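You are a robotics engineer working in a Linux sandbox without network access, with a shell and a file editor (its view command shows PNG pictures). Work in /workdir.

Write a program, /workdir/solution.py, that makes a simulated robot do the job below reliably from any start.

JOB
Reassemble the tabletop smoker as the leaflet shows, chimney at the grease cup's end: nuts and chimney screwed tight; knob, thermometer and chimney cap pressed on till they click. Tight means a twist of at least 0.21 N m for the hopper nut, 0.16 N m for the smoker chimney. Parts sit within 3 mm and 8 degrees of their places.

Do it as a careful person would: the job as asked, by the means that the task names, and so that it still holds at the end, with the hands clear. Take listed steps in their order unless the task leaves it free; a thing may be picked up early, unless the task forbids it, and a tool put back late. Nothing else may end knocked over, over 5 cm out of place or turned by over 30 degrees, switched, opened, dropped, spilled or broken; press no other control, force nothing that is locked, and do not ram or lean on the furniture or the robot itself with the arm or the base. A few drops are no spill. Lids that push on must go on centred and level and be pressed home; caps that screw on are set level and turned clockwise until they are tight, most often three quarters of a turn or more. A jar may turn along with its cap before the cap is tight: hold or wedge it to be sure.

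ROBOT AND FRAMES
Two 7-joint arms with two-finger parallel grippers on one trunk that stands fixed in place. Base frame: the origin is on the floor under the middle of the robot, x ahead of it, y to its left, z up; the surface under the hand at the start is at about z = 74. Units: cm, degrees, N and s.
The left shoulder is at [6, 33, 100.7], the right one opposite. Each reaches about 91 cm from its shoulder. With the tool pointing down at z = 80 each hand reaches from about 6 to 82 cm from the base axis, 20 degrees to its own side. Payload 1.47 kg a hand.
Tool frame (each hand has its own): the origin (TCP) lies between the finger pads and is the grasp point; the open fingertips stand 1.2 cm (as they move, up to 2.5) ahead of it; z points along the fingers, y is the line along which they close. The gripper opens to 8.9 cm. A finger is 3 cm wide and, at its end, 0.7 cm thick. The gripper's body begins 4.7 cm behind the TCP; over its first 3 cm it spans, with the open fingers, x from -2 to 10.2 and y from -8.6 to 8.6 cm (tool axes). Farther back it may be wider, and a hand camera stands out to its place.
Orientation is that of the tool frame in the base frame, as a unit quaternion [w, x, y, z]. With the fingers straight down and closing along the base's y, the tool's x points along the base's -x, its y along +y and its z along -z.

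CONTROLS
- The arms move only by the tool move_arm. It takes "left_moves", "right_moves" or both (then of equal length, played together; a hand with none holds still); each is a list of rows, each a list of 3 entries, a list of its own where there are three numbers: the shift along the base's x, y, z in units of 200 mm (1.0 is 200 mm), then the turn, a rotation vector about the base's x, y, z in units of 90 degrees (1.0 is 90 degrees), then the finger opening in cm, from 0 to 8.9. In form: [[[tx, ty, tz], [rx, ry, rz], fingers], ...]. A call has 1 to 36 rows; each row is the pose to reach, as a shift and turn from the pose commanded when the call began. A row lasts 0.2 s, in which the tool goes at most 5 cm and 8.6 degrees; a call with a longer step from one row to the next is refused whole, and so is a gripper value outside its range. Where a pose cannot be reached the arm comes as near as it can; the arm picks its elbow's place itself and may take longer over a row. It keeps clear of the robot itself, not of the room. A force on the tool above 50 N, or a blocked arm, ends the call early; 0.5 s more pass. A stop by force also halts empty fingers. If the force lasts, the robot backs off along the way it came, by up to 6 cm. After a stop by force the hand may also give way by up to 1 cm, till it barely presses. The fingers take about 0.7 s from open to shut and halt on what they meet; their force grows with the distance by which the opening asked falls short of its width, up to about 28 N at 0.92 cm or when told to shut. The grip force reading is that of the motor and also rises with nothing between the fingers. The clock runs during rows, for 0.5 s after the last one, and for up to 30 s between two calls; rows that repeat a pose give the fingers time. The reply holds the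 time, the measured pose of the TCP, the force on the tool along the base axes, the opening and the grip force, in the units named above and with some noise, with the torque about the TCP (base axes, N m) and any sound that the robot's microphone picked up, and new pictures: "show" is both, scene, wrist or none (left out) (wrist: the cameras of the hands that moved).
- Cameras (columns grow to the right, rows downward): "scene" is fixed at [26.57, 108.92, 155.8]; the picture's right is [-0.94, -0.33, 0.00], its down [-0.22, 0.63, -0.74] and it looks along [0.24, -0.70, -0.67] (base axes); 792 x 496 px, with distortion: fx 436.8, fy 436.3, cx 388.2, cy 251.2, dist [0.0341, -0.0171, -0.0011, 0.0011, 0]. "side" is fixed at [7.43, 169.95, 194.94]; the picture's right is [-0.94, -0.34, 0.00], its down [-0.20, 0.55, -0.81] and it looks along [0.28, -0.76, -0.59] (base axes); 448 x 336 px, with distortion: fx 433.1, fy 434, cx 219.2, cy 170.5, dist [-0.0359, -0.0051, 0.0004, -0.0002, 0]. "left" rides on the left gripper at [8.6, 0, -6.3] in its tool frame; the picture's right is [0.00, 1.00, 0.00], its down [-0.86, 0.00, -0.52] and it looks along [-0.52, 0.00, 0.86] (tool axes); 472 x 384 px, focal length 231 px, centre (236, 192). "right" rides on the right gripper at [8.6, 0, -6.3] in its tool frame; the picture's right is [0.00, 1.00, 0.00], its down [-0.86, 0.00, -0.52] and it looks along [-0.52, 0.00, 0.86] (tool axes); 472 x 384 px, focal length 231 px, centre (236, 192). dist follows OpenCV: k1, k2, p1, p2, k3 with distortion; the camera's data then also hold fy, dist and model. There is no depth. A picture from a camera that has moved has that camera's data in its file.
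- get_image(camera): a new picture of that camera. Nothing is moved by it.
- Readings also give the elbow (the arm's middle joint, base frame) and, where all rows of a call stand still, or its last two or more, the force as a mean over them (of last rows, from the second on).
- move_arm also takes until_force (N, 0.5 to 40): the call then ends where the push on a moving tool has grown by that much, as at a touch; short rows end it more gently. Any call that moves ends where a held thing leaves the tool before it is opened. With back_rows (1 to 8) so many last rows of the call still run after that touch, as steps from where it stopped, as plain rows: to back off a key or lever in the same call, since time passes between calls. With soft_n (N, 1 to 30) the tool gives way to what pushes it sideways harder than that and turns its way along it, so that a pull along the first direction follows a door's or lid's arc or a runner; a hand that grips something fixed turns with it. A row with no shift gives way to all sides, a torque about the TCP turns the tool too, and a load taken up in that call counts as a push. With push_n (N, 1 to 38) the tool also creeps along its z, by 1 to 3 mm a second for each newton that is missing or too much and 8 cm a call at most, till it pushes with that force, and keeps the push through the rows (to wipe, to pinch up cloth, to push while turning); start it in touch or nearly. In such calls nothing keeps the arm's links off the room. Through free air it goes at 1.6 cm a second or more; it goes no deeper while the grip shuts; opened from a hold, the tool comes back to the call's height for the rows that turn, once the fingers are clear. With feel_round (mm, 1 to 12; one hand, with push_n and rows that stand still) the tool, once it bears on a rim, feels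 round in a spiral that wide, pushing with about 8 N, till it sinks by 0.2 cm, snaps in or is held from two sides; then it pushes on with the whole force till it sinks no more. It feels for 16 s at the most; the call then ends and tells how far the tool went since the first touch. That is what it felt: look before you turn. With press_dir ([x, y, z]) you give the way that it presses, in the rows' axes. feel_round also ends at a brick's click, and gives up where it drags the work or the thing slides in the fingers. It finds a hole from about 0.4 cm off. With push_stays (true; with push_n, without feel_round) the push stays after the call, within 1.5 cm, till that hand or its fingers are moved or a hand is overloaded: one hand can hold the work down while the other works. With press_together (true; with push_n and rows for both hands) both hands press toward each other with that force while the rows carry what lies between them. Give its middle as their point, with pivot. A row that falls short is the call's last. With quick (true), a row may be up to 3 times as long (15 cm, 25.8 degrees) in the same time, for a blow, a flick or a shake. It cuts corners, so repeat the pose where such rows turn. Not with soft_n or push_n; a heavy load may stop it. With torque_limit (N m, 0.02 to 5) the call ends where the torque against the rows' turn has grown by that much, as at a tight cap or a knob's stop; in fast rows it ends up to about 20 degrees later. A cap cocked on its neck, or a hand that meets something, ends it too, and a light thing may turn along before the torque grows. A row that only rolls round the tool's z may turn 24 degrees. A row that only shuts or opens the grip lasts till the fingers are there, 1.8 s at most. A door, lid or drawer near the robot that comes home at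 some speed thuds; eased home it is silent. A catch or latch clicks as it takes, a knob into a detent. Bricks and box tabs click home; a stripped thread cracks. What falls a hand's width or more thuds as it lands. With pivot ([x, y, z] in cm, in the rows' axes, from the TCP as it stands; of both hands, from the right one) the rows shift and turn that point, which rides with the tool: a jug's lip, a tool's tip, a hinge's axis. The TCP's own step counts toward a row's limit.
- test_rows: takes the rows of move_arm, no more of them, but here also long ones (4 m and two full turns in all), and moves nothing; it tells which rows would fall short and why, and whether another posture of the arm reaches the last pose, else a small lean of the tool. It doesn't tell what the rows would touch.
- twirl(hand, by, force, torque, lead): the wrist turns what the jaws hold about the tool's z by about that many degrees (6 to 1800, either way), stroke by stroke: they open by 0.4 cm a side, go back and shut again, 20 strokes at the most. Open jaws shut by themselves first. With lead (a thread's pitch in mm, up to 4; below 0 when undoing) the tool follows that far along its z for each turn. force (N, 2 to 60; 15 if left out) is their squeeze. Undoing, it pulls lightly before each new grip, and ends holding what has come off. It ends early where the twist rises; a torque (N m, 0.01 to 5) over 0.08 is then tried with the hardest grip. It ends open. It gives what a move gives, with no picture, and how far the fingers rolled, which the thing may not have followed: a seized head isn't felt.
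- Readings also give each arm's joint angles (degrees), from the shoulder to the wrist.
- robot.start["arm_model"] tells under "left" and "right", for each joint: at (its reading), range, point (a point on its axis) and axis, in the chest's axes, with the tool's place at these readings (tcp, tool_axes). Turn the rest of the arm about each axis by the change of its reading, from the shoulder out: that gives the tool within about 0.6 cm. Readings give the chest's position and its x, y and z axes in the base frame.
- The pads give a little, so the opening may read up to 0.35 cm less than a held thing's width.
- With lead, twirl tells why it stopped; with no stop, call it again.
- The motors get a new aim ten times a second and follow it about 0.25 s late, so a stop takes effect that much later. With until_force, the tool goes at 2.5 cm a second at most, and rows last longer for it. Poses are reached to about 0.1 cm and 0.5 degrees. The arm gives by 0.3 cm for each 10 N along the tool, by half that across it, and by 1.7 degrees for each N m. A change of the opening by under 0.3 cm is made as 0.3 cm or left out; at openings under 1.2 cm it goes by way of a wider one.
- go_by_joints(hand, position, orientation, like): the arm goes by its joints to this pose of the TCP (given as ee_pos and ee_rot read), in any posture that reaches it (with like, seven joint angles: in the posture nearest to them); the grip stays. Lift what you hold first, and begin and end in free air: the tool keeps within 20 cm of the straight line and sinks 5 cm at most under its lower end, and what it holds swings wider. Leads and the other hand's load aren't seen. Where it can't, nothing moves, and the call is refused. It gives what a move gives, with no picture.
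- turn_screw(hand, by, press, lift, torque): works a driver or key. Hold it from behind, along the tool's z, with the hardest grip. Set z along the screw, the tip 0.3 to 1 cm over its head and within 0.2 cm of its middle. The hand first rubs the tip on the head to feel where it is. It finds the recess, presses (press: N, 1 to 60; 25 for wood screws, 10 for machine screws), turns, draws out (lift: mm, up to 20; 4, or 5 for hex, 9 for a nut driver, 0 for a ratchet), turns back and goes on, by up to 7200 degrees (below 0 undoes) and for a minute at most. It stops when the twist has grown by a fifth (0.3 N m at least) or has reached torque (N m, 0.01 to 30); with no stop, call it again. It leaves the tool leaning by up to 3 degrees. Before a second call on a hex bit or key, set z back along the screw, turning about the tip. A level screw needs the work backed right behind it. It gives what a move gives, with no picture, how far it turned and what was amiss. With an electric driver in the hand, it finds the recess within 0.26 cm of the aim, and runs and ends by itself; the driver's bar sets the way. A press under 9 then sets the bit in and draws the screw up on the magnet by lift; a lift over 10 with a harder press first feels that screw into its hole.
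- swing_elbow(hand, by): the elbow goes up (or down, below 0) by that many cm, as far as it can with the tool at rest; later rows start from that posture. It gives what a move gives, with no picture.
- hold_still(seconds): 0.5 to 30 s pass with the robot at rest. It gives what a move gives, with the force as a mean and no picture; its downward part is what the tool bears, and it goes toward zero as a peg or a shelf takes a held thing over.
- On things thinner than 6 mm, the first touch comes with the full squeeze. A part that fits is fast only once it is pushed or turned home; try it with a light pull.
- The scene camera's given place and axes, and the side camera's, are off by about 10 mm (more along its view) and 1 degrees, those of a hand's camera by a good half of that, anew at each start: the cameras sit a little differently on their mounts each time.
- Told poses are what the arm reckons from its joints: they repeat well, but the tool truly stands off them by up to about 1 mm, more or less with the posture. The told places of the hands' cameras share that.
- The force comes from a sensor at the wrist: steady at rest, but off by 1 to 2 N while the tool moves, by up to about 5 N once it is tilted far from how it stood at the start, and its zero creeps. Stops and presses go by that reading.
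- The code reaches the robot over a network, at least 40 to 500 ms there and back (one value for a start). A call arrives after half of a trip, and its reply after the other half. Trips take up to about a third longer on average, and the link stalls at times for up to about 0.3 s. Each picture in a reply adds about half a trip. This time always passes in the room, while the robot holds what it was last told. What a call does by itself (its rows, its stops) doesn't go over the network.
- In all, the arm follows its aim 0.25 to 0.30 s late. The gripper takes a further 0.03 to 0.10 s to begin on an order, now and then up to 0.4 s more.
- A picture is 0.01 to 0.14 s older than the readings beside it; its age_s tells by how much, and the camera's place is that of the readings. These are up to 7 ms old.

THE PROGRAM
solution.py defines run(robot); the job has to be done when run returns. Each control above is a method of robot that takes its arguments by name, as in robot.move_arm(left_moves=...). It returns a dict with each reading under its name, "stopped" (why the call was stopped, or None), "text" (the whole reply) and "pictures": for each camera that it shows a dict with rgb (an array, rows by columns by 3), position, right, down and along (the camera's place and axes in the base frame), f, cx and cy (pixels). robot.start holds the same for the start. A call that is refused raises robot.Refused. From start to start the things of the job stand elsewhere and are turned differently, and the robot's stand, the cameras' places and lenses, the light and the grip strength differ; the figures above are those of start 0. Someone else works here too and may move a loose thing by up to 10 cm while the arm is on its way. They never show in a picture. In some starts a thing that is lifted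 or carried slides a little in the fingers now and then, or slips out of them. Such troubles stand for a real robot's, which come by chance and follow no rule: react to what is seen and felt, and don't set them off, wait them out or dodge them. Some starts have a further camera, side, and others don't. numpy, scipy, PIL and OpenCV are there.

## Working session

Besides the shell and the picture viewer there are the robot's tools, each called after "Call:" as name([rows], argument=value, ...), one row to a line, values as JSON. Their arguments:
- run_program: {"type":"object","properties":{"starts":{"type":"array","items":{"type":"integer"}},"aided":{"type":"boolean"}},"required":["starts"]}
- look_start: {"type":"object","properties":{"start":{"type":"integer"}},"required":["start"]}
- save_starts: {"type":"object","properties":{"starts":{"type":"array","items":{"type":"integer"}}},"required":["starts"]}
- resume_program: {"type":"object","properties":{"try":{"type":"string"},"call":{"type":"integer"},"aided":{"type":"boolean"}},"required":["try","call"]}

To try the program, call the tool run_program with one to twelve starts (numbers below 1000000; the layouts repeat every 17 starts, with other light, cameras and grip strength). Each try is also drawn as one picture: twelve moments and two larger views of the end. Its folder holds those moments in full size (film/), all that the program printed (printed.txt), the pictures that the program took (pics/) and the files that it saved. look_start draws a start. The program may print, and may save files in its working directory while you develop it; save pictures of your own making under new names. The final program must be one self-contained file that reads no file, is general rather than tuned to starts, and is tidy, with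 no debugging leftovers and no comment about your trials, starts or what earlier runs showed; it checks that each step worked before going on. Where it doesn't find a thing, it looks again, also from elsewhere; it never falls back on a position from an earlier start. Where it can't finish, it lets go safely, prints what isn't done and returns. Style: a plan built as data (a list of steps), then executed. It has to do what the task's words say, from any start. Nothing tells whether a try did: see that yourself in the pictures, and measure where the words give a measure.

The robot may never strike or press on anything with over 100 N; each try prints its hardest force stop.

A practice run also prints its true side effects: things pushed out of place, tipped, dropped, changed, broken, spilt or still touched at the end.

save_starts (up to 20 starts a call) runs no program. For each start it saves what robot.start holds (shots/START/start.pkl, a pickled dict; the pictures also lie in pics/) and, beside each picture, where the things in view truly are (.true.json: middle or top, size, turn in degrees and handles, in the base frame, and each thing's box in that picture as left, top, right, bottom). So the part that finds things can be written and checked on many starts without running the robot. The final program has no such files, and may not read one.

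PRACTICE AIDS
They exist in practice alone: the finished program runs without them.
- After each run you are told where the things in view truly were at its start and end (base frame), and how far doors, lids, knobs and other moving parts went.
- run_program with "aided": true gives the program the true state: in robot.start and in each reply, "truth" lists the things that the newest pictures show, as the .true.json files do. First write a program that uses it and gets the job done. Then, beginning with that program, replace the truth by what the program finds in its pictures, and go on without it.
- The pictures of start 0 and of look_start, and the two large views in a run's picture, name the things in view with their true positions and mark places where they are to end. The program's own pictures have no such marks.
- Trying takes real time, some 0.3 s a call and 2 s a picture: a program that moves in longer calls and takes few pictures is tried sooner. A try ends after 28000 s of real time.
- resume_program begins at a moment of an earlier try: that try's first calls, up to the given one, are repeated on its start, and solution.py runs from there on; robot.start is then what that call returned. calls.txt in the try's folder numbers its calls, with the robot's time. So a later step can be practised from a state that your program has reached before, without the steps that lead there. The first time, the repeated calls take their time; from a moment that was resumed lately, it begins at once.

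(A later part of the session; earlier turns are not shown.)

```bash
cd /workdir && cat src/40_see.py src/50_scene.py
```

```text
# ---------------------------------------------------------------- pictures

def colour_classes(tones):
    """How much each pixel looks like each colour; tones are log RGB relative to the table's wood."""
    light = (tones[..., 0] + tones[..., 1] + tones[..., 2]) / 3
    warm = (tones[..., 0] - tones[..., 2]) / 0.36
    reddish = tones[..., 0] - tones[..., 1] - 0.11 * warm
    wood = ramp(np.abs(warm), 0.45, 0.2) * ramp(np.abs(reddish), 0.1, 0.05) * ramp(light, -0.85, -0.55)
    red, blue = ramp(reddish, 0.06, 0.16), ramp(warm, -1.6, -2.2)
    grey = ramp(warm, -0.2, -0.5) * (1 - blue) * (1 - red)
    dark = np.maximum(ramp(light, -0.25, -0.6) * (1 - red) * (1 - blue), grey * ramp(light, 0.1, -0.25))
    return np.stack([np.maximum(wood, blue), grey * ramp(light, -1.2, -0.7), dark, red,
                     ramp(warm, 0.4, 0.9) * (1 - red), blue, grey * ramp(light, -0.1, 0.15)], -1)


def sample(image, pixels, kind=cv2.INTER_LINEAR):
    """The image's values at an array of pixel positions."""
    flat = np.clip(pixels.reshape(len(pixels), -1, 2), -9, 999).astype(np.float32)
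    values = cv2.remap(image, flat, None, kind, borderMode=cv2.BORDER_REPLICATE)
    return values.reshape(pixels.shape[:-1] + image.shape[2:])


class View:
    """A wrist camera's picture, with the camera's place."""

    def __init__(self, arm):
        picture = arm.reply["pictures"][arm.side]
        axes = Rotation.from_matrix(np.array([picture[k] for k in ("right", "down", "along")]).T).as_matrix()
        self.arm, self.tool, self.gap, self.rgb = arm, arm.pose, arm.gap, picture["rgb"]
        self.told = frame(picture["position"], axes)
        self.focal, self.centre = picture["f"], np.array([picture["cx"], picture["cy"]]) - 0.5
        self.update()

    def update(self):
        """Apply the arm's present idea of the camera's mount."""
        self.pose = self.told @ self.arm.mount
        self.eye, self.back = self.pose[:3, 3], inverse(self.pose)
        self.clear = np.zeros(self.rgb.shape[:2], np.uint8)
        self.clear[3:-3, 3:-3] = 1
        for _, rings in hand(self.gap, 0.12):
            corners = self.pixels(carry(self.tool, rings.reshape(-1, 3)))
            cv2.fillConvexPoly(self.clear, cv2.convexHull(np.clip(corners, -3000, 3000).astype(np.int32)), 0)

    def pixels(self, points):
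        local = carry(self.back, points)
        return local[..., :2] / np.maximum(local[..., 2:], 0.5) * self.focal + self.centre

    def shows(self, points, blockers=()):
        """Which points are in the picture, behind neither the fingers nor one of the (solid, pose) blockers."""
        seen = sample(self.clear, self.pixels(points), cv2.INTER_NEAREST) > 0
        rays = unit(points - self.eye)
        for solid, pose in blockers if seen.any() else ():
            middle = carry(pose, solid.middle) - self.eye
            near = seen & (middle @ middle - (rays @ middle) ** 2 < solid.bound ** 2)
            if near.any():
                back = inverse(pose)
                seen[near] = ~solid.hides(carry(back, self.eye), carry(back, points[near]))
        return seen

    def tones(self):
        return cv2.LUT(self.rgb, np.log(np.arange(256.0) + 4).astype(np.float32)) - self.arm.wood

    def flat(self, image, corner, cell, size):
        """The image drawn onto a level grid with rows along x and columns along y."""
        lens = np.array([[self.focal, 0, self.centre[0]], [0, self.focal, self.centre[1]], [0, 0, 1]])
        grid = np.array([[0, cell, corner[0]], [cell, 0, corner[1]], [0, 0, corner[2]], [0, 0, 1]])
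        flags = cv2.INTER_LINEAR | cv2.WARP_INVERSE_MAP
        return cv2.warpPerspective(image, lens @ self.back[:3] @ grid, size[::-1], flags=flags)


def wood_tone(views):
    """Log RGB of the table's wood as one camera sees it."""
    tones = np.concatenate([np.log(cv2.blur(view.rgb, (3, 3))[view.clear > 0][::11] + 4.0) for view in views])
    hues, middle = tones[:, [0, 2]] - tones[:, 1:2], np.array([0.11, -0.25])
    for width in (0.12, 0.08, 0.05):
        wooden = (np.linalg.norm(hues - middle, axis=1) < width) & (tones[:, 1] > np.percentile(tones[:, 1], 35))
        middle = np.median(hues[wooden], 0)
    return (np.median(tones[wooden, 1]) + np.array([middle[0], 0, middle[1]])).astype(np.float32)


def mount_from_features(views):
    """The camera's offset on its mount that makes the rays to matched features meet."""
    finder, rays, marks, pairs = cv2.SIFT_create(contrastThreshold=0.015), [], [], []
    for view in views:
        grey = (255 * (cv2.cvtColor(view.rgb, cv2.COLOR_RGB2GRAY) / 255) ** 0.7).astype(np.uint8)
        spots, found = finder.detectAndCompute(grey, cv2.erode(view.clear, np.ones((15, 15))))
        spots = (np.array([spot.pt for spot in spots]).reshape(-1, 2) - 0.25 - view.centre) / view.focal
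        rays.append(np.c_[spots, np.ones(len(spots))])
        marks.append(np.sqrt(found / found.sum(1, keepdims=True)) if len(spots) > 2 else None)
    for i, j in itertools.combinations([k for k, found in enumerate(marks) if found is not None], 2):
        distance = np.sqrt(np.maximum(2 - 2 * marks[i] @ marks[j].T, 0))
        best, ranked = distance.argmin(1), np.sort(distance, 1)
        good = (ranked[:, 0] < 0.75 * ranked[:, 1]) & (distance.argmin(0)[best] == np.arange(len(best)))
        pairs += [(i, j, rays[i][k], rays[j][best[k]]) for k in np.flatnonzero(good)]
    first, second, rays_a, rays_b = map(np.array, zip(*pairs))
    told = np.array([view.told for view in views])

    def meeting(change):
        poses = told @ nudged(np.eye(4), change)
        a, b, base = poses[first, :3, :3], poses[second, :3, :3], poses[second, :3, 3] - poses[first, :3, 3]
        ray_a, ray_b = np.einsum("nij,nj->ni", a, rays_a), np.einsum("nij,nj->ni", b, rays_b)
        line_a = np.einsum("nji,nj->ni", a, np.cross(base, ray_b))
        line_b = np.einsum("nji,nj->ni", b, np.cross(base, ray_a))
        miss = (rays_a * line_a).sum(1) / np.linalg.norm(np.c_[line_a[:, :2], line_b[:, :2]], axis=1)
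        normal = np.cross(ray_a, ray_b)
        depth = (np.cross(base, ray_b) * normal).sum(1) / (normal * normal).sum(1)
        return miss * views[0].focal, poses[first, 2, 3] + depth * ray_a[:, 2], depth

    change = np.zeros(6)
    miss, height, depth = meeting(change)
    sound = (np.abs(miss) < 16) & (depth > 5) & (np.abs(height - TABLE - 12) < 18)
    for scale in (4, 2, 1, 0.5):
        change = least_squares(lambda c: np.r_[meeting(c)[0][sound], 0.7 * c], change, loss="cauchy", f_scale=scale).x
    return nudged(np.eye(4), change)


# ---------------------------------------------------------------- fitting a solid to edges

def outline_in(view, solid, pose, blockers):
    """The points of a solid's outline that a picture shows, and the outline's direction there."""
    if view.shows(carry(pose, solid.probes)).any():
        spacing = length(carry(pose, solid.middle) - view.eye) / 130 * max(1, solid.radius / 5) ** 0.7
        points, along = solid.outline_points(carry(inverse(pose), view.eye), spacing)
        if len(points):
            seen = view.shows(carry(pose, points), blockers)
            return carry(pose, points[seen]), along[seen] @ pose[:3, :3].T
    return np.zeros((0, 3)), np.zeros((0, 3))


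def pad_edges(view):
    """Points on the edges of the finger pads that stand out against the table, and the edges' direction."""
    corner = np.array([-1.5, view.gap / 2 + 0.025, fingertip(view.gap) - 0.05])
    along = np.repeat([[1, 0, 0], [0, 0, -1]], 12, 0)
    points = corner + along * np.tile(np.linspace(0.4, 2.6, 12), 2)[:, None]
    return carry(view.tool, np.r_[points, points * [1, -1, 1]]), np.r_[along, along] @ view.tool[:3, :3].T


def edge_profiles(view, points, along, origin, reach):
    """For points on an outline: the contrast across it in half pixels, and the pixels per shift and turn."""
    steps = np.arange(-reach - 1, reach + 1.01, 0.5)
    if not len(points):
        return np.zeros((0, len(steps) - 2)), np.zeros((0, 6))
    pixels = view.pixels(points)
    tangent = unit(view.pixels(points + 0.05 * along) - pixels)
    normal = tangent[:, ::-1] * [-1, 1]
    strips = pixels[:, None, None] + steps[:, None, None] * normal[:, None, None]
    strips = strips + np.array([[-1], [0], [1]]) * tangent[:, None, None]
    profile = (sample(view.rgb, strips, cv2.INTER_CUBIC) / np.float32(255)).mean(2) ** 0.8
    profile += 1.5 * (profile - profile.mean(2, keepdims=True))
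    rates = np.stack([((view.pixels(points + 0.01 * axis) - pixels) * normal).sum(1) / 0.01 for axis in np.eye(3)], 1)
    return (np.linalg.norm(profile[:, 2:] - profile[:, :-2], axis=2),
            np.c_[rates, np.radians(np.cross(points - origin, rates))])


def solid_profiles(views, solid, pose, reach, blockers):
    each = [edge_profiles(view, *outline_in(view, solid, pose, blockers), pose[:3, 3], reach) for view in views]
    return tuple(map(np.concatenate, zip(*each)))


def nearest_edges(contrast, rates):
    """For each profile: the pixels to the likeliest edge and its weight; the rates pass through."""
    before, middle, after = contrast[:, :-2], contrast[:, 1:-1], contrast[:, 2:]
    reach = (middle.shape[1] + 1) / 4
    steps = np.arange(middle.shape[1]) / 2 - reach + 0.5
    appeal = np.sqrt(middle) * (middle >= after) * (middle > before) * np.exp(-0.5 * (steps / (0.6 * reach)) ** 2)
    best = np.arange(len(rates)), appeal.argmax(1)
    before, middle, after = before[best], middle[best], after[best]
    misses = steps[best[1]] + 0.25 * (before - after) / np.minimum(before - 2 * middle + after, -1e-6)
    weights = (appeal[best] > 0) * middle ** 2 / (middle ** 2 + 0.05 ** 2)
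    return misses * (weights > 0), weights, rates


def lock_on(solid, pose, views, freedom, blockers, reach):
    """Of many trial steps, in units of the expected spread, the one that puts the outline on the most contrast."""
    contrast, rates = solid_profiles(views, solid, pose, reach, blockers)
    best = np.zeros(freedom.shape[1])
    if len(rates) < 10:
        return best
    contrast, rates = thinned(350, contrast / (contrast + 0.1), (2 * rates @ freedom).astype(np.float32))
    contrast[:, [0, -1]] = contrast.mean()
    starts = np.arange(len(rates)) * contrast.shape[1]
    dice = np.random.default_rng(0).standard_normal((1500, len(best))).astype(np.float32)

    def worth(trials):
        places = np.clip(trials.astype(np.float32) @ rates.T + (2 * reach + 1.5), 0, contrast.shape[1] - 1)
        return contrast.ravel()[places.astype(np.int32) + starts].mean(1) - 0.003 * (trials ** 2).sum(1)

    trials = dice
    for width in (0.3, 0.1):
        leaders = trials[np.argsort(worth(trials))[-8:]]
        trials = np.r_[leaders, (leaders + width * dice[:400].reshape(50, 8, -1)).reshape(400, -1)]
    return trials[worth(trials).argmax()].astype(float)


def robust_step(rates, misses, weights, reach, so_far):
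    """Least squares that discounts stray edges; the unknowns are in units of their expected spread."""
    step = np.zeros(rates.shape[1])
    for _ in range(5):
        trust = weights / (1 + ((misses - rates @ step) / (0.3 * reach)) ** 2) / reach ** 2
        step = np.linalg.solve(rates.T @ (rates * trust[:, None]) + np.eye(len(step)), rates.T @ (trust * misses) - so_far)
    return step


def spread(shift=(0, 0, 0), turns=(0, 0, 0), axes=np.eye(3), lever=(0, 0, 0)):
    """The expected shifts and turns of a pose, as columns; the lever leads from the turns' pivot to its origin."""
    sizes, modes = np.r_[shift, turns], np.kron(np.eye(2), axes)
    modes[:3, 3:] = np.radians(np.cross(axes.T, lever)).T
    return (modes * sizes)[:, sizes > 0]


def snap(solid, pose, views, freedom, blockers, so_far):
    """From a first step on, draw the solid's outline to the nearest edges; gives the share that has one, and the pose."""
    pose = nudged(pose, freedom @ so_far)
    for reach in (3, 2, 1.5):
        misses, weights, rates = nearest_edges(*solid_profiles(views, solid, pose, reach, blockers))
        step = robust_step(rates @ freedom, misses, weights, reach, so_far)
        pose, so_far = nudged(pose, freedom @ step), so_far + step
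    left = misses - rates @ freedom @ step
    return float((weights * np.exp(-0.5 * (left / 0.6) ** 2)).sum() / (len(left) + 8)), pose


def fit(solid, pose, views, freedom, blockers=(), search=14):
    """The pose that lays the solid's outline on the pictures' edges, and the share of the outline that has an edge."""
    firsts = [np.zeros(freedom.shape[1])] + ([lock_on(solid, pose, views, freedom, blockers, search)] if search else [])
    return max((snap(solid, pose, views, freedom, blockers, first) for first in firsts), key=score_of)[::-1]


# ---------------------------------------------------------------- searching the table

class Chart:
    """Several pictures merged into plans of the table at any height: colours and the direction of edges."""

    def __init__(self, views, low, high, cell):
        self.low, self.cell, self.layers, self.views = np.array(low, float), cell, {}, views
        self.size = tuple(int(n) for n in np.ceil((np.array(high) - low) / cell))
        self.free = np.ones(self.size, bool)

    def layer(self, height):
        if height not in self.layers:
            total, weight = np.zeros(self.size + (9,), np.float32), np.full(self.size, 0.05, np.float32)
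            for view in self.views:
                above = view.eye[2] - height
                centre = (view.eye[:2] - self.low) / self.cell
                low = np.clip(centre - 1.3 * above / self.cell, 0, self.size).astype(int)
                high = np.clip(centre + 1.3 * above / self.cell, 0, self.size).astype(int)
                if min(high - low) < 3:
                    continue
                grid = [*(self.low + low * self.cell), height], self.cell, tuple((high - low).tolist())
                tones = view.flat(cv2.GaussianBlur(view.tones(), (0, 0), 0.4 * self.cell * view.focal / above), *grid)
                x, y = (np.arange(low[k], high[k], dtype=np.float32) - np.float32(centre[k]) for k in (0, 1))
                steep = 1 / (1 + (x[:, None] ** 2 + y ** 2) * np.float32(self.cell / above) ** 2) ** 3
                steep *= cv2.erode(view.flat(view.clear, *grid), np.ones((3, 3)))
                dx, dy = (cv2.Sobel(tones, cv2.CV_32F, k, 1 - k, scale=0.25) for k in (0, 1))
                xx, yy, xy = (np.einsum("ijk,ijk->ij", a, b) for a, b in ((dx, dx), (dy, dy), (dx, dy)))
                edges = np.stack([xx - yy, 2 * xy], -1) / (xx + yy + 0.06)[..., None]
                part = slice(low[0], high[0]), slice(low[1], high[1])
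                total[part] += steep[..., None] * np.concatenate([colour_classes(tones), edges], -1)
                weight[part] += steep
            total /= weight[..., None]
            total[~self.free] = 0.6 * np.eye(9)[WOOD]
            self.layers[height] = (total * 127).astype(np.int8).transpose(2, 0, 1).copy()
        return self.layers[height]

    def tally(self, points, channels, factors):
< truncated lines 267-461 >
...t__(self, placed):
        self.size = (np.subtract(*WORKSPACE[::-1]) / self.CELL).astype(int)
        heights = np.full(self.size.prod(), TABLE, np.float32)
        for solid, pose in placed:
            points = carry(pose, solid.dust)
            points = points[np.argsort(points[:, 2])]
            cells = self.cells(points)
            heights[cells] = np.maximum(heights[cells], points[:, 2])
        discs = [cv2.getStructuringElement(cv2.MORPH_ELLIPSE, (n, n)) for n in (1, 5, 11, 23)]
        self.maps = [cv2.dilate(heights.reshape(self.size), disc).ravel() for disc in discs]

    def cells(self, points):
        i, j = (np.clip((points[..., k] - WORKSPACE[0][k]) / self.CELL, 0, self.size[k] - 1).astype(np.int32) for k in (0, 1))
        return i * self.size[1] + j

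    def depths(self, tools, body):
        """For each margin and each pose, how deep the body's points lie under the heights."""
        result = [np.zeros((4, 0))]
        for k in range(0, len(tools), 200):
            some = tools[k:k + 200].astype(np.float32)
            points = body @ some[:, :3, :3].transpose(0, 2, 1) + some[:, None, :3, 3]
            cells = self.cells(points)
            result.append([(heights[cells] - points[..., 2]).max(1) for heights in self.maps])
        return np.concatenate(result, 1)

    def forearm_depth(self, arm, tools):
        points = arm.forearm(tools)
        return (self.maps[self.FAR][self.cells(points)] + 6.5 - points[..., 2]).max(1)


def merit(guess):
    """A guess's score, less what its freedom to tilt or an unusual posture may have gained it by chance."""
    return guess.score - 0.08 * guess.askew - 0.03 * (guess.kind not in ("auger", "chimney") and tilt_of(guess.pose) > 30)


def chart_cell(kind):
    radius = SOLIDS[kind].radius
    return 0.3 if radius < 5.5 else 0.5 if radius < 12 else 0.9


class Scene:
    def __init__(self):
        self.things, self.table, self.level = [], None, TABLE

    def all(self, kind):
        return [thing for thing in self.things if thing.kind == kind]

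    def standing(self, *but):
        return [thing for thing in self.things if thing not in but and not thing.holder and not thing.lost]

    def blockers(self, *but):
        return [(thing.solid, thing.pose) for thing in self.standing(*but)]

    def find_table(self, views):
        chart = Chart(views, *WORKSPACE, 0.5)
        wood = (chart.layer(TABLE)[WOOD] - chart.layer(TABLE)[BLUE] > 90).astype(np.uint8)
        wood = cv2.morphologyEx(wood, cv2.MORPH_OPEN, np.ones((5, 5)))
        _, labels, sizes, _ = cv2.connectedComponentsWithStats(wood)
        cells = np.argwhere((sizes[:, cv2.CC_STAT_AREA] > 150)[labels] & (wood > 0))
        self.table = cv2.boxPoints(cv2.minAreaRect((chart.low + chart.cell * cells).astype(np.float32)))

    def judge(self, kind, pose, views, but=None, askew=False):
        """Fit a thing near a pose, and tell how convincing that is."""
        solid, blockers = SOLIDS[kind], self.blockers(but)
        views = best_views(views, solid, pose, 3, blockers)
        if not views:
            return Guess(0.0, pose, kind, askew)
        for _ in range(2 if askew or kind in ("auger", "leaflet") else 1):
            pose, edges = fit(solid, pose, views, resting_freedom(kind, pose, 1, askew), blockers)
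        score = edges * (0.3 + 0.7 * colour_match(solid, pose, views, blockers))
        if kind == "chimney" and tilt_of(pose) > 60:
            score *= 0.7 + 0.45 * pin_match(pose, views, blockers)
        return Guess(score, pose, kind, askew)

    def polish(self, guess, views, but=None):
        """Start the fit again from poses round about, for as long as that makes it better."""
        for _ in range(4 if guess.score < 0.6 else 0):
            steps = resting_freedom(guess.kind, guess.pose, 1, guess.askew).T
            best = max((self.judge(guess.kind, nudged(guess.pose, k * step), views, but, guess.askew)
                        for step in steps for k in (3, -3)), key=score_of)
            if best.score < guess.score + 0.02:
                break
            guess = best
        return guess

    def search(self, kinds, views, low, high, but=None, fallen=False):
        """Look for things of these kinds where no other thing is; gives the best explanation, thing by thing."""
        charts, guesses = {}, []
        for kind in sorted(set(kinds)):
            cell = chart_cell(kind)
            if cell not in charts:
                charts[cell] = chart = Chart(views, low, high, cell)
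                chart.free = cv2.dilate(chart.inside(self.table).astype(np.uint8), np.ones((3, 3))) > 0
                for thing in self.standing(but):
                    if thing.kind != "cradle":
                        chart.free &= ~chart.inside(footprint(thing.solid, thing.pose))
            for pattern, (rest, period) in itertools.product(PATTERNS[kind], RESTS[kind] + FALLEN.get(kind, []) * fallen):
                found = charts[cell].candidates(pattern, rest, period, charts[cell].free)
                poses = [pose for score, pose in found if score > 0.4 * found[0][0]]
                if kind in ALIKE and (fallen or period == 360 or kind == "auger"):
                    poses += [pose @ ALIKE[kind] for pose in poses]
                guesses += [self.judge(kind, pose, views, but) for pose in poses]
        wanted, result = list(kinds), []
        taken = [thing for thing in self.standing(but) if thing.kind not in ("cradle", "stand")]
        for guess in sorted(guesses, key=merit, reverse=True):
            thing = Thing(guess.kind, guess.pose)
            if guess.kind in wanted and guess.score > 0.15 and not any(t.covers(thing.middle) or thing.covers(t.middle) for t in taken):
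                wanted.remove(guess.kind)
                taken.append(thing)
                result.append(self.polish(guess, views, but))
        return result

    def search_on_top(self, thing, views, low, high):
        """Look for a thing that has come to lie on or against other things."""
        chart, relief = Chart(views, low, high, chart_cell(thing.kind)), Relief(self.blockers(thing))
        support = relief.maps[Relief.CLOSE if thing.solid.radius < 3.5 else Relief.NEAR][relief.cells(chart.places())] - TABLE
        steps, counts = np.unique(np.round(support / 0.7), return_counts=True)
        found = []
        for step in steps[np.argsort(-counts)[:9]]:
            where = (np.round(support / 0.7) == step) & chart.inside(self.table)
            for rest, period in RESTS[thing.kind] + FALLEN.get(thing.kind, []) if where.any() else ():
                found += chart.candidates(thing.solid, at(z=np.median(support[where])) @ rest, period, where)[:2]
        poses = [pose for _, pose in sorted(found, key=score_of)[-14:]]
        poses += [pose @ ALIKE[thing.kind] for pose in poses if thing.kind in ALIKE]
        guesses = [self.judge(thing.kind, pose, views, thing, True) for pose in poses]
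        twins = [other.middle for other in self.standing(thing) if other.kind == thing.kind]
        guesses = [guess for guess in guesses if all(length(carry(guess.pose, thing.solid.middle) - twin) > 1.2 for twin in twins)]
        return [self.polish(guess, views, thing) for guess in sorted(guesses, key=merit)[-2:]]

    def in_seat(self, thing, views):
        """How convincingly the pictures show a part in the seat that it was bound for."""
        guess = self.judge(thing.kind, thing.bound_for, views, thing)
        found, wanted = (Thing(thing.kind, pose).plain_pose for pose in (guess.pose, thing.bound_for))
        LOG.note("CHECK", thing.kind, "%.2f" % guess.score, (found[:3, 3] - wanted[:3, 3]).round(2), turn_between(wanted, found).round(1))
        return guess._replace(score=guess.score * close_to(found, wanted, 0.45 if thing.kind != "auger" else 1.0, 6))

    def find_again(self, thing, views, low, high, least):
        """Look for a thing within these bounds; tells whether it was seen with at least this merit."""
        found = self.search([thing.kind], views, low, high, thing, True)
        in_seat = thing.bound_for is not None and self.in_seat(thing, views)
        if in_seat:
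            found.append(in_seat._replace(score=in_seat.score * 1.15))
        if max(map(merit, found), default=0) < 0.55:
            found += self.search_on_top(thing, views, low, high)
            if in_seat:
                found.append(self.polish(self.judge(thing.kind, thing.bound_for, views, thing, True), views, thing))
        LOG.note("FIND", thing.kind, [(round(g.score, 2), g.pose[:3, 3].round(1), round(tilt_of(g.pose)), g.askew) for g in found])
        best = max(found, key=merit, default=None)
        if not best or merit(best) < least:
            return False
        thing.pose = square_fan(best.pose, thing.pose) if thing.kind == "fan" and tilt_of(best.pose) > 45 else best.pose
        thing.seated = bool(in_seat) and best.pose is in_seat.pose and thing.centred
        thing.askew, thing.lost, thing.fallen, thing.views = best.askew, False, True, views
        return True

    def review(self, views, point, radius):
        """Look for the loose parts round a point that are no longer seen in their places."""
        for thing in self.standing():
            loose = not thing.seated and thing.kind not in FIXTURES + ("smoker",)
            if loose and length(thing.middle - point) < radius + thing.solid.radius:
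                if self.judge(thing.kind, thing.pose, views, thing, thing.askew).score < 0.25:
                    reach = 8 + thing.solid.radius
                    self.find_again(thing, views, thing.middle[:2] - reach, thing.middle[:2] + reach, 0.45)

    def refine(self, thing, views):
        """Fit a thing anew in pictures from close by; tells whether it is there."""
        kind, blockers = thing.kind, self.blockers(thing)
        guess = self.polish(self.judge(kind, thing.pose, views, thing, thing.askew), views, thing)
        others = []
        if thing.solid.radius < 5.5 and not thing.askew:
            others = self.search([kind], views, thing.middle[:2] - 9, thing.middle[:2] + 9, thing, thing.fallen and guess.score < 0.4)
        if kind in ALIKE and (thing.fallen or tilt_of(thing.pose) > 60):
            others.append(self.judge(kind, guess.pose @ ALIKE[kind], views, thing, thing.askew))
        LOG.note("OTHERS", [(round(g.score, 2), round(tilt_of(g.pose))) for g in others])
        guess = max([guess] + [other._replace(score=other.score - 0.06) for other in others], key=score_of)
        if thing.solid.radius > 10 and close_to(guess.pose, thing.pose, 0.35, 1.5):
            views = views + best_views(thing.views, thing.solid, thing.pose, 3, blockers)
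        freedom = np.c_[resting_freedom(kind, guess.pose, 0.5, thing.askew), spread((0, 0, 0.04))]
        pose, _ = fit(thing.solid, guess.pose, views, freedom, blockers, 0)
        if kind == "auger" and not thing.askew:
            pose = between_ends(pose, views, blockers)
        LOG.note("REFINE", kind, "score %.2f" % guess.score, "moved", (pose[:3, 3] - thing.pose[:3, 3]).round(2), "at", carry(pose, thing.solid.middle).round(2), "tilt %.0f" % tilt_of(pose))
        if guess.score > 0.3:
            thing.pose = square_fan(pose, thing.pose) if kind == "fan" and tilt_of(pose) > 45 else pose
        return guess.score > 0.3

    def refit_host(self, host, views, blockers):
        """Correct the pose of a part's host by what these pictures show of it."""
        pose, edges = fit(host.solid, host.pose, views, spread((0.12, 0.12, 0.02), (0, 0, 0.3)), blockers, 6)
        LOG.note("HOST", host.kind, "edges %.2f" % edges, (pose - host.pose)[:3, 3].round(2))
        if edges > 0.38:
            host.pose = pose

    def survey(self, views):
        """Find all things afresh; tells whether the smoker and every part were seen well."""
        self.find_table(views)
        self.things, doubts = [], 0
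        for kinds in SEARCH_ORDER:
            low, high = self.table.min(0) - 6, self.table.max(0) + 6
            if kinds == ["leaflet"]:
                low[0] = max([low[0]] + [smoker.pose[0, 3] for smoker in self.all("smoker")])
            found = self.search(kinds, views, low, high)
            LOG.note("FOUND", [(g.kind, round(g.score, 2)) for g in found])
            self.things += [Thing(guess.kind, guess.pose) for guess in found]
            doubts += sum(kind not in FIXTURES for kind in kinds)
            doubts -= sum(guess.kind not in FIXTURES and guess.score > 0.29 for guess in found)
        return not doubts

    def blind_spot(self, views, low, high, tried):
        """The place on the table, within the bounds, that the pictures show worst."""
        chart, relief = Chart([], low, high, 3.0), Relief(self.blockers())
        places = chart.places().reshape(-1, 2)
        points = np.c_[places, relief.maps[Relief.EXACT][relief.cells(places)] + 0.5]
        shown = np.zeros(len(points))
        for view in views:
            shown += view.shows(points, self.blockers()) * unit(view.eye - points)[:, 2] ** 4
        for point in tried:
            shown += ramp(np.linalg.norm(points - point, axis=1), 12, 4)
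        need = np.exp(-2 * shown).reshape(chart.size) * chart.inside(self.table) * (points[:, 2] < TABLE + 22).reshape(chart.size)
        return points[cv2.GaussianBlur(need, (0, 0), 1.7, borderType=cv2.BORDER_CONSTANT).argmax()]

    def adjust(self, views, arms):
        """Refine the cameras' mounts and the poses of all things together."""
        things = [thing for thing in self.things if thing.kind not in FIXTURES + ("auger",)]
        so_far = np.zeros(13 + 3 * len(things))
        for reach in (4, 3, 2, 1.5, 1.2):
            rows = []
            for view, (k, thing) in itertools.product(views, enumerate(things + [None])):
                if thing:
                    pose, found = thing.pose, solid_profiles([view], thing.solid, thing.pose, reach, self.blockers(thing))
                else:
                    pose, found = view.tool, edge_profiles(view, *pad_edges(view), view.tool[:3, 3], reach)
                misses, weights, rates = nearest_edges(*found)
                whole, first = np.zeros((len(misses), len(so_far)), np.float32), 6 * arms.index(view.arm)
                whole[:, first:first + 6] = camera_rates(view, pose, rates)
                if thing:
                    whole[:, [13 + 3 * k, 14 + 3 * k, 12, 15 + 3 * k]] = rates[:, [0, 1, 2, 5]]
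                rows.append((whole, misses, weights))
            step = robust_step(*map(np.concatenate, zip(*rows)), reach, so_far)
            so_far += step
            for k, arm in enumerate(arms):
                arm.mount = arm.mount @ nudged(np.eye(4), step[6 * k:6 * k + 6])
            for thing, (x, y, yaw) in zip(things, step[13:].reshape(-1, 3)):
                thing.pose = nudged(thing.pose, np.array([x, y, step[12], 0, 0, yaw]))
            self.level += step[12]
            for view in views:
                view.update()
```

```bash
cd /workdir && sed -n 255,357p src/40_see.py && sed -n 1,110p src/50_scene.py
```

```text
                dx, dy = (cv2.Sobel(tones, cv2.CV_32F, k, 1 - k, scale=0.25) for k in (0, 1))
                xx, yy, xy = (np.einsum("ijk,ijk->ij", a, b) for a, b in ((dx, dx), (dy, dy), (dx, dy)))
                edges = np.stack([xx - yy, 2 * xy], -1) / (xx + yy + 0.06)[..., None]
                part = slice(low[0], high[0]), slice(low[1], high[1])
                total[part] += steep[..., None] * np.concatenate([colour_classes(tones), edges], -1)
                weight[part] += steep
            total /= weight[..., None]
            total[~self.free] = 0.6 * np.eye(9)[WOOD]
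            self.layers[height] = (total * 127).astype(np.int8).transpose(2, 0, 1).copy()
        return self.layers[height]

    def tally(self, points, channels, factors):
        """For each cell the weighted sum of the layers at these points, taken from that cell."""
        total = np.zeros(self.size, np.float32)
        rows, columns = self.size
        for (x, y, z), channel, factor in zip(points, channels, factors):
            i, j = int(round(x / self.cell)), int(round(y / self.cell))
            if abs(i) < rows and abs(j) < columns:
                layer = self.layer(TABLE + round((z - TABLE) / (2.5 * self.cell)) * 2.5 * self.cell)[channel]
                total[max(-i, 0):rows - i, max(-j, 0):columns - j] += (
                    np.float32(factor / 127) * layer[max(i, 0):rows + i, max(j, 0):columns + j])
        return total

    def places(self):
        return self.low + self.cell * np.stack(np.indices(self.size), -1)

    def inside(self, polygon):
        """Which cells lie in a polygon."""
        corners = np.round((np.asarray(polygon)[:, :2] - self.low) / self.cell)[:, ::-1].astype(np.int32)
        return cv2.fillPoly(np.zeros(self.size, np.uint8), [corners], 1) > 0

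    def candidates(self, solid, rest, period, where):
        """The likeliest (score, pose) pairs, in the given cells, of a solid that rests in the given way."""
        (edges, along), (skin, colours), ground = plan_marks(solid, rest)
        extent = np.linalg.norm(edges[:, :2], axis=1).max()
        best, yaws = np.full(self.size, -9, np.float32), np.zeros(self.size)
        for yaw in np.arange(0, period, np.degrees(1.6 * self.cell / extent)) if period else [0]:
            pose = at(0, 0, TABLE, yaw)
            twice = np.radians(2 * yaw) + 2 * np.arctan2(along[:, 1], along[:, 0])
            score = self.tally(carry(pose, np.r_[edges, edges]), np.repeat([7, 8], len(edges)),
                               -np.r_[np.cos(twice), np.sin(twice)] / len(edges))
            score += 0.25
            score *= 0.1 + self.tally(carry(pose, skin), colours, np.full(len(skin), 1 / len(skin)))
            score *= 0.4 + self.tally(carry(pose, ground), [WOOD] * len(ground), np.full(len(ground), 1 / len(ground)))
            yaws[score > best], best = yaw, np.maximum(best, score)
        apart = np.ones((5 + 2 * int(min(extent, 5) / 3 / self.cell),) * 2)
        peaks = np.argwhere(where & (best == cv2.dilate(best * where, apart)))
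        peaks = peaks[np.argsort(-best[tuple(peaks.T)])[:10]]
        return [(float(best[i, j]), at(*(self.low + self.cell * np.array([i, j])), TABLE, yaws[i, j]) @ rest) for i, j in peaks]


def score_of(guess):
    return guess[0]


def thinned(count, *arrays):
    keep = np.unique((np.arange(count) * 0.618034 % 1 * len(arrays[0])).astype(int))
    return [array[keep] for array in arrays]


def footprint(solid, pose):
    return cv2.convexHull(carry(pose, solid.vertices)[:, :2].astype(np.float32))[:, 0]


def plan_marks(solid, rest):
    """What a solid at rest shows from above: points on its edges, on its skin and on the table around it."""
    eye = carry(inverse(rest), 400 * UP)
    edges, along = solid.outline_points(eye, solid.radius / 25)
    skin, colours = solid.surface_points(300)
    seen = ~solid.hides(eye, skin, 0.02)
    rim = footprint(solid, rest) @ np.eye(2, 3)
    ground = np.concatenate([np.linspace(a, b, 1 + int(length(b - a) / 0.4), False) for a, b in zip(rim, np.roll(rim, 1, 0))])
    low, seen = edges[:, 2] < 14, seen & (skin[:, 2] < 14)
    return (thinned(70, carry(rest, edges[low]), along[low] @ rest[:3, :3].T), thinned(24, carry(rest, skin[seen]), colours[seen]),
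            thinned(20, ground + unit(ground - ground.mean(0)) * (0.8 + solid.radius / 15))[0])


def colour_match(solid, pose, views, blockers=()):
    """How well the pictures show the solid's colours at this pose."""
    skin, colours = solid.surface_points(120)
    matches = [np.zeros(3)]
    for view in views:
        seen = view.shows(carry(pose, skin), blockers) & ~solid.hides(carry(inverse(pose), view.eye), skin, 0.02)
        if seen.any():
            tones = np.log(sample(view.rgb, view.pixels(carry(pose, skin[seen]))) + 4.0) - view.arm.wood
            classes = colour_classes(tones)
            classes[:, STEEL] = np.maximum(classes[:, STEEL], 0.5 * classes[:, [WOOD, DARK]].max(1))
            matches.append(classes[np.arange(len(tones)), colours[seen]])
    return float(np.concatenate(matches).mean())


def best_views(views, solid, pose, count, blockers=()):
    """The pictures that show most of a solid, from near by and from above."""
    points = carry(pose, solid.probes)
    worth = [view.shows(points, blockers).mean() * (view.eye[2] - pose[2, 3]) / length(view.eye - pose[:3, 3]) ** 2
             for view in views]
    return [views[k] for k in np.argsort(worth)[::-1][:count] if worth[k] > 0.4 * max(worth)]


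def camera_rates(view, pose, rates):
    """From the pixels per shift and turn of a solid: those per shift and turn of the camera, in its own axes."""
    turning = rates[:, 3:] + np.radians(np.cross(pose[:3, 3] - view.eye, rates[:, :3]))
    return -np.c_[rates[:, :3] @ view.pose[:3, :3], turning @ view.pose[:3, :3]]


# ---------------------------------------------------------------- what lies where

WORKSPACE = (10, -85), (125, 95)
SEARCH_ORDER = (["smoker", "hood"],
                ["pan", "grate", "grate", "hopper", "cover", "guard", "baffle", "cradle", "stand"],
                ["leaflet"],
                ["nut", "nut", "motor", "fan", "knob", "cup", "pot", "plate", "cap", "thermometer", "chimney"],
                ["auger"])
FIXTURES = ("leaflet", "cradle", "stand")
ROOMY = ("guard", "cover", "baffle", "pan", "grate")
Guess = namedtuple("Guess", "score pose kind askew")


class Thing:
    def __init__(self, kind, pose):
        self.kind, self.solid, self.pose = kind, SOLIDS[kind], pose
        self.lost = self.fallen = self.askew = self.seated = self.slid = False
        self.shunned, self.views, self.bound_for, self.seatings = [], [], None, 0
        # While it is held: the arm, the kind of pinch, the tool's pose in the plain frame, the thing's own pose in
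        # that frame, and how it appeared in the tool's frame when it was gripped.
        self.holder = self.pinch = self.grip = self.spin = self.seen = None

    @property
    def hold(self):
        """The held thing's pose in the tool's frame."""
        return inverse(self.grip) @ self.spin

    @property
    def middle(self):
        return carry(self.pose, self.solid.middle)

    @property
    def plain_pose(self):
        """The pose without the spin about a round thing's axis, which makes no difference to a grip."""
        if self.kind == "auger":
            side = unit(np.cross(UP, self.pose[:3, 0]))
            return frame(self.pose[:3, 3], np.array([self.pose[:3, 0], side, np.cross(self.pose[:3, 0], side)]).T)
        if self.kind in ROUND:
            axis = self.pose[:3, 2]
            side = unit(np.cross(UP, axis) if 15 < tilt_of(self.pose) < 165 else np.cross(axis, [1, 0, 0]))
            return frame(self.pose[:3, 3], np.array([np.cross(side, axis), side, axis]).T)
        return self.pose

    @property
    def centred(self):
        """Whether it lies in the middle of its seat, for those parts whose seat leaves them room."""
        return self.kind not in ROOMY or length((self.pose - self.bound_for)[:2, 3]) < 0.13 + 0.07 * self.seatings

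    def covers(self, point):
        return cv2.pointPolygonTest(footprint(self.solid, self.pose), tuple(map(float, point[:2])), False) > 0


def resting_freedom(kind, pose, scale=1.0, askew=False):
    """How a thing at rest may differ from a pose; the auger may lean on its cradle and slip along its thread."""
    solid = SOLIDS[kind]
    shift, lever = scale * min(0.2 + solid.radius / 25, 0.7), pose[:3, 3] - carry(pose, solid.middle)
    angle = min(np.degrees(shift / solid.radius), 6)
    if kind == "auger":
        return np.c_[spread([shift] * 3, (0, 5 * scale, 3 * scale), turn([0, 0, yaw_of(pose)])),
                     np.kron([1, 200], pose[:3, 0]) * shift]
    if askew:
        return spread([shift] * 3, [1.3 * angle] * 3, lever=lever)
    return spread((shift, shift, 0), (0, 0, angle), lever=lever)


def between_ends(pose, views, blockers):
    """The auger's pose, screwed along its thread to where the pictures show the ends of its shaft."""
    shifts, window = np.arange(-3, 3, 0.02), np.r_[np.linspace(0.2, 1, 30), np.linspace(-1, -0.2, 30)]
    steps = np.zeros(len(shifts))
    for view, k in itertools.product(views, SIGNS):
        end, axis = carry(pose, [4.93 * k, 0, 0]), pose[:3, 0]
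        sight = end - view.eye
        points = end - 0.3 * np.sign(k * axis @ sight) * unit(sight - axis * (axis @ sight)) + shifts[:, None] * axis
        steel = colour_classes(sample(view.tones(), view.pixels(points)))[:, STEEL]
        seen = np.convolve(view.shows(points, blockers), np.ones(len(window)), "same") == len(window)
        steps += k * seen * np.convolve(steel, window[::-1], "same")
    return nudged(pose, np.kron([1, 200], pose[:3, 0]) * shifts[(steps - 0.5 * np.abs(shifts)).argmax()])


def pin_match(pose, views, blockers):
    """How well the pictures show the chimney's pin, which tells its ends apart."""
    pin, matches = np.linspace(7, 8.3, 8)[:, None] * UP, [np.zeros(2)]
    for view in views:
        hidden = SOLIDS["chimney"].hides(carry(inverse(pose), view.eye), pin, 0.7)
        steel = colour_classes(sample(view.tones(), view.pixels(carry(pose, pin))))[:, STEEL]
        matches.append(steel[view.shows(carry(pose, pin), blockers) & ~hidden])
    return np.concatenate(matches).mean()


def square_fan(pose, before):
    """A fan on its face looks the same in four ways; gives the one that is nearest to how it was before."""
    turns = [frame(2.78 * UP, turn([0, a, 0]) @ turn([0, 0, b])) @ at(z=-2.78) for a in range(0, 360, 90) for b in (0, 180)]
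    corners = SOLIDS["fan"].vertices
    return min((pose @ way for way in turns), key=lambda way: length((carry(way, corners) - carry(before, corners))[corners[:, 2] < 1, :2]))


class Relief:
    """The heights of things on a grid, as they are and widened by three margins."""
    CELL = 0.25
    EXACT, CLOSE, NEAR, FAR = range(4)

    def __init__(self, placed):
        self.size = (np.subtract(*WORKSPACE[::-1]) / self.CELL).astype(int)
        heights = np.full(self.size.prod(), TABLE, np.float32)
        for solid, pose in placed:
            points = carry(pose, solid.dust)
            points = points[np.argsort(points[:, 2])]
            cells = self.cells(points)
```

```bash
cd /workdir && cat src/70_job.py | head -290
```

```text
# ---------------------------------------------------------------- the plan
# Each step seats a part on its host. The part goes straight down from `rise` over its seat and has found its way in
# when it stops less than `slack` above it. `click` marks a press fit.

Thread = namedtuple("Thread", "pitch turns torque")
Step = namedtuple("Step", "kind host seat rise slack click thread", defaults=(0.25, False, None))
PLAN = [
    Step("knob", "smoker", at(28.3, -7.3, 7.0), 2.2, 0.6, click=True),
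    Step("fan", "smoker", at(28.3, 8.2, 7.0), 2.3),
    Step("motor", "smoker", at(28.3, 0, 7.0), 2.1),
    Step("auger", "smoker", at(19.5, 0, 5.9), 3.0),
    Step("hopper", "smoker", at(19.5, 0, 7.4), 3.4),
    Step("nut", "smoker", at(19.5, 9.2, 14.45), 2.9, 1.2, thread=Thread(0.125, 6, 0.21)),
    Step("nut", "smoker", at(19.5, -9.2, 14.45), 2.9, 1.2, thread=Thread(0.125, 6, 0.21)),
    Step("guard", "hopper", at(z=6.1), 4.0),
    Step("cover", "hopper", at(z=8.6), 1.8),
    Step("cup", "smoker", at(-16.8, 0, 2.8), 2.9),
    Step("pot", "smoker", at(z=3.0), 2.0),
    Step("plate", "pot", at(z=0.4), 4.3),
    Step("baffle", "smoker", at(z=3.0), 5.0),
    Step("pan", "smoker", at(z=9.6), 5.0),
    Step("grate", "smoker", at(6.37, 0, 11.6), 3.0),
    Step("grate", "smoker", at(-6.37, 0, 11.6), 3.0),
    Step("hood", "smoker", at(0, 0, 12.8, 180), 4.0),
    Step("thermometer", "hood", at(-8.8, 1.2, 4.2), 4.0, 2.2, click=True),
    Step("chimney", "hood", at(9.2, -1.2, 6.6), 2.5, 0.95, thread=Thread(0.18, 3, 0.16)),
    Step("cap", "chimney", at(z=7.1), 2.5, 0.9, click=True),
]

# Where the left arm's camera looks from: x, y, z, roll and pitch. The right arm's views mirror them.
FIRST_VIEWS = [(38, 62, 107, 130, 5), (40, 38, 107, 160, 20), (42, 12, 107, 90, 5), (60, 2, 109, 145, -8),
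               (63, 18, 107, 230, -5), (72, 16, 107, 170, -22), (72, 36, 107, 190, -15), (66, 60, 107, 200, -15)]
TOUCHES = [0.18 * heading(a) for a in range(0, 360, 90)] + [0.35 * heading(a) for a in range(45, 405, 45)]
SLIDES = np.arange(0, 1.6, 0.3)
ATTEMPTS = 7


class Hands:
    """The two arms at work over the table: moving, looking, taking and putting."""

    def __init__(self, robot):
        self.scene = Scene()
        self.arms = [Arm(robot, side) for side in ("left", "right")]

    # ---- moving and looking

    def fly(self, arm, goal, opening=None):
        """Bring the hand to a pose, or as near above it as there is room, with the other arm out of the way."""
        for other in self.arms:
            if other is not arm and not other.parked:
                self.park(other)
        self.travel(arm, goal, opening)

    def park(self, arm):
        self.travel(arm, frame([32, arm.sign * 58, 104], tool_axes(180 + arm.sign * 20)))
        arm.parked = True

    def travel(self, arm, goal, opening=None):
        step, angle = (2.8, 6.0) if arm.load else (6.0, 14.0)
        relief, opening = Relief(self.scene.blockers()), arm.opening if opening is None or arm.load else opening
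        if opening > arm.opening:
            depth = relief.depths(arm.pose[None], hand_points(opening))[Relief.NEAR, 0] + 0.5
            if depth > 0:
                arm.rise(depth)
        for attempt in range(3):
            path = flight(arm, goal, max(opening, arm.gap) if arm.load else opening, relief, step, angle)
            arrived = arm.move(path, opening, step=1.5 * step, angle=1.2 * angle, quick=not arm.load)
            self.check_load(arm)
            if arm.reply["stopped"]:
                raise Trouble(f"the {arm.side} hand was {arm.reply['stopped']}")
            arm.raise_elbow()
            if arrived:
                return
            LOG.note("SHORTFALL", arm.side, (path[-1][:3, 3] - arm.pose[:3, 3]).round(1), turn_between(arm.pose, path[-1]).round(), arm.joints)
            if attempt == 1 and not arm.load:
                arm.rise(6)
                arm.straighten()
        raise Trouble(f"the {arm.side} arm does not reach that far")

    def check_load(self, arm):
        thing = arm.load
        if thing and arm.gap - arm.opening < min(0.5, thing.pinch.width / 2):
            thing.pose = arm.pose @ thing.hold
            thing.pose[2, 3] = self.scene.level
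            thing.holder, thing.lost, arm.load = None, True, None
            raise Trouble(f"the {thing.kind} slipped out of the fingers")

    def look(self, arm):
        arm.stay(2, show="wrist")
        self.check_load(arm)
        return View(arm)

    def approach(self, arm, hover):
        """Go to a pose by way of one that has the camera above it; gives the pictures from both."""
        aside = unit(hover[:3, 0] * [1, 1, 0])
        self.fly(arm, arm.within_reach(shifted(hover, 3 * UP - 6 * aside)), WIDE)
        first = self.look(arm)
        self.fly(arm, hover)
        return [first, self.look(arm)]

    def bring(self, arm, hover):
        """Carry the load to a pose and see how it lies in the fingers; gives the picture."""
        self.fly(arm, hover)
        self.come_down(arm, hover)
        return self.follow_slide(arm)

    def come_down(self, arm, *tools, opening=None):
        """Go straight down to a pose, and on to further ones, through what should be free air; tells whether it was."""
        above = shifted(tools[0], max(arm.pose[2, 3] - tools[0][2, 3], 0) * UP)
        if opening is not None or not close_to(arm.pose, above, 0.3, 2):
            arm.move([above], opening, step=1.0, angle=4, rest=3)
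            self.check_load(arm)
        if not close_to(arm.pose, arm.aim, 0.15, 1):
            LOG.note("SYNC", (arm.pose - arm.aim)[:3, 3].round(2), turn_between(arm.aim, arm.pose).round(1))
            arm.aim = arm.pose
        if len(tools) > 1 or not close_to(arm.pose, tools[0], 0.1, 1):
            arm.move(tools, step=0.45, until_force=7)
            self.check_load(arm)
        return close_to(arm.pose, tools[-1], 0.35, 4)

    def look_at(self, point, views):
        """Add a picture of a point from above, from another side than in the given ones."""
        arm, tool = viewpoint(self.arms, Relief(self.scene.blockers()), point, views)
        if tool is not None:
            with contextlib.suppress(Trouble):
                self.fly(arm, tool, WIDE)
                views.append(self.look(arm))

    def look_over(self, views, low, high, count):
        """Add pictures of the places, within the bounds, that the given pictures show worst."""
        tried = []
        for _ in range(count):
            tried.append(self.scene.blind_spot(views, low, high, tried))
            self.look_at(tried[-1], views)

    def survey(self):
        """Calibrate the cameras and find the smoker and its parts."""
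        scene, views = self.scene, []
        for arm in self.arms:
            for x, y, z, roll, pitch in FIRST_VIEWS:
                with contextlib.suppress(Trouble):
                    self.fly(arm, arm.within_reach(camera_at(x, arm.sign * y, z, arm.sign * roll, pitch)))
                    views.append(self.look(arm))
            own = [view for view in views if view.arm is arm]
            arm.mount = mount_from_features(own)
            for view in own:
                view.update()
            arm.wood = wood_tone(own)
        for looks in (5, 5, 0):
            if scene.survey(views) or not looks:
                break
            self.look_over(views, scene.table.min(0), scene.table.max(0), looks)
        scene.adjust(views, self.arms)
        for thing in scene.things:
            thing.views = views
        LOG.keep("survey", self, None, views)

    def relocate(self, thing):
        """Find a lost thing: round about its last place, then all over the table."""
        views, table, last = [], self.scene.table, thing.middle
        close, near = ((last[:2] - reach, last[:2] + reach) for reach in thing.solid.radius + np.array([9, 20]))
        whole = table.min(0) - 4, table.max(0) + 4
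        for bounds, looks, least in ((close, 3, 0.46), (near, 4, 0.37), (whole, 10, 0.37), (near, 3, 0.26)):
            self.look_over(views, *bounds, looks)
            LOG.keep("relocate", self, thing, views)
            if bounds is close:
                self.scene.review(views, last, 6 + thing.solid.radius)
            if self.scene.find_again(thing, views, *bounds, least):
                return
        raise Trouble(f"the {thing.kind} is not to be found")

    # ---- taking and putting

    def take(self, thing, move):
        """Grip a thing and lift it, unless it lies so far from where it was that the move has to be planned anew."""
        arm, width, planned = move.arm, move.pinch.width, thing.plain_pose @ move.grip
        LOG.note("take", thing.kind, arm.side, "tilt %.0f cost %.1f" % (length(lean_of(planned)), move.cost))
        views = self.approach(arm, shifted(planned, HOVER * UP))
        LOG.keep("take", self, thing, views)
        thing.lost = True
        if not self.scene.refine(thing, views):
            raise Trouble(f"the {thing.kind} is not where it was")
        tool = thing.plain_pose @ move.grip
        if not close_to(tool, planned, 1.0, 8):
            thing.lost = False
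            return
        thing.shunned.append(move.grip)
        if not self.come_down(arm, withdrawn(tool), tool, opening=move.opening):
            raise Trouble(f"the fingers met something on their way down to the {thing.kind}")
        arm.stay(1, width - SQUEEZE)
        view = self.look(arm)
        LOG.note("gap %.2f of %.2f" % (arm.gap, width), "force", arm.force)
        if not max(width - 0.3, width / 2) < arm.gap < width + 0.3:
            arm.stay(2, move.opening)
            raise Trouble(f"the fingers did not close on the {thing.kind}")
        thing.lost, thing.askew, thing.holder, arm.load = False, False, arm, thing
        thing.pinch, thing.spin, thing.grip = move.pinch, inverse(thing.plain_pose) @ thing.pose, move.grip
        thing.seen, thing.slid, thing.views = self.in_hand(view, thing.hold)[0], False, []
        LOG.keep("grip", self, thing, [view])
        lifted = arm.rise(2.0, step=0.4, until_force=15)
        self.check_load(arm)
        if not lifted:
            self.let_go(arm)
            thing.askew = True
            raise Trouble(f"the {thing.kind} is caught on something")
        thing.shunned.pop()

    def in_hand(self, view, hold, slide=0.0):
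        """The held thing's pose in the tool's frame, fitted from that much lower, and how well the picture shows it.
        A large thing may also swing in the fingers."""
        thing, pose, closing = view.arm.load, shifted(view.tool @ hold, -slide * UP), view.tool[:3, 1]
        level = unit(np.cross(closing, UP))
        swing = (5, 6, 0.3) if thing.kind == "hood" else (0, 3 * (thing.solid.radius > 4.5), 0)
        lever = pose[:3, 3] - carry(pose @ inverse(thing.spin), thing.pinch.centre)
        freedom = spread((0.06, 0.03, 0.1), swing, np.array([level, closing, np.cross(level, closing)]).T, lever)
        for _ in range(2):
            pose, edges = fit(thing.solid, pose, [view], freedom, self.scene.blockers())
        return inverse(view.tool) @ pose, edges

    def follow_slide(self, arm):
        """Look at the load, and allow for a slide or a swing in the fingers that shows clearly; gives the picture."""
        thing, view = arm.load, self.look(arm)
        holds, edges = zip(*(self.in_hand(view, thing.seen, slide) for slide in SLIDES))
        best = (np.array(edges) - 0.1 * (SLIDES > 0) - 0.03 * SLIDES).argmax()
        change, centre = holds[best] @ inverse(thing.seen), carry(inverse(thing.grip), thing.pinch.centre)
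        shift, swing = carry(change, centre) - centre, turn_vector(change[:3, :3])
        LOG.note("SLIDE", thing.kind, best, shift.round(2), swing.round(1), np.round(edges, 2) if max(edges) > edges[0] + 0.05 else "%.2f" % edges[0])
        slid = length(shift) > 0.25
        change = frame(centre + shift * slid, turn(swing * (length(swing) > 2))) @ frame(-centre)
        thing.grip, thing.seen, thing.slid = thing.grip @ inverse(change), change @ thing.seen, thing.slid or slid
        return view

    def lower(self, arm, tool):
        """Go down to a pose, and a little beyond, until the load bears on something."""
        last = -0.7 - arm.load.slid
        heights = np.arange(arm.pose[2, 3] - tool[2, 3], last, -0.14)
        arm.move([shifted(tool, height * UP) for height in [*heights, last]], until_force=4)
        self.check_load(arm)

    def let_go(self, arm):
        thing = arm.load
        thing.pose, thing.holder, arm.load = arm.pose @ thing.hold, None, None
        arm.stay(2, arm.gap + LET_GO_BY)
        arm.move([withdrawn(arm.aim)], step=0.8)

    def set_down(self, thing, spot):
        """Put the held thing on the table."""
        arm = thing.holder
        self.bring(arm, shifted(spot @ thing.grip, 2.5 * UP))
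        self.come_down(arm, shifted(spot @ thing.grip, 2 * UP))
        self.lower(arm, spot @ thing.grip)
        LOG.note("DOWN", thing.kind, "short %.2f" % (arm.pose - spot @ thing.grip)[2, 3], "tilt %.0f" % length(lean_of(arm.pose)), spot[:2, 3], "part tilt %.0f" % tilt_of(spot))
        self.let_go(arm)
        if tilt_of(spot) > 3:
            rest = resting(thing.solid, spot) if tilt_of(spot) > 70 else at(yaw=yaw_of(spot))
            spot, thing.fallen = at(*carry(spot, thing.solid.middle)[:2], self.scene.level) @ rest, True
        thing.pose = spot @ thing.spin

    def push_out(self, thing, arm, tool, shift):
        """Push a thing along with the shut fingertips."""
        LOG.note("SWEEP", thing.kind, arm.side, tool[:3, 3], shift, "tilt %.0f" % length(lean_of(tool)))
        self.fly(arm, shifted(tool, HOVER * UP), 0)
        if self.come_down(arm, tool):
            arm.move([shifted(tool, shift)], step=0.45, until_force=10)
            thing.pose = shifted(thing.pose, arm.pose[:3, 3] - tool[:3, 3])
            arm.move([shifted(arm.pose, -0.5 * unit(shift))])
        arm.rise(HOVER, step=1.0)

    def free_hands(self):
        """Put down whatever is held, on a free spot if one can be reached, and lift the hands clear."""
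        for arm in self.arms:
            move = arm.load and Router(self.scene, self.arms, arm.load).aside()
            if move and np.isfinite(move.cost):
                with contextlib.suppress(Trouble):
                    self.set_down(arm.load, move.goal)
            if arm.load:
                arm.load.lost = True
                arm.rise(-25, step=0.3, until_force=4)
                self.let_go(arm)
            if arm.gap > arm.opening + 0.3:
                arm.stay(2, arm.gap + LET_GO_BY)
            if not arm.parked and arm.pose[2, 3] < TABLE + 32:
                arm.rise(HOVER, step=1.0)


class Job(Hands):
    """The steps of the assembly."""
```

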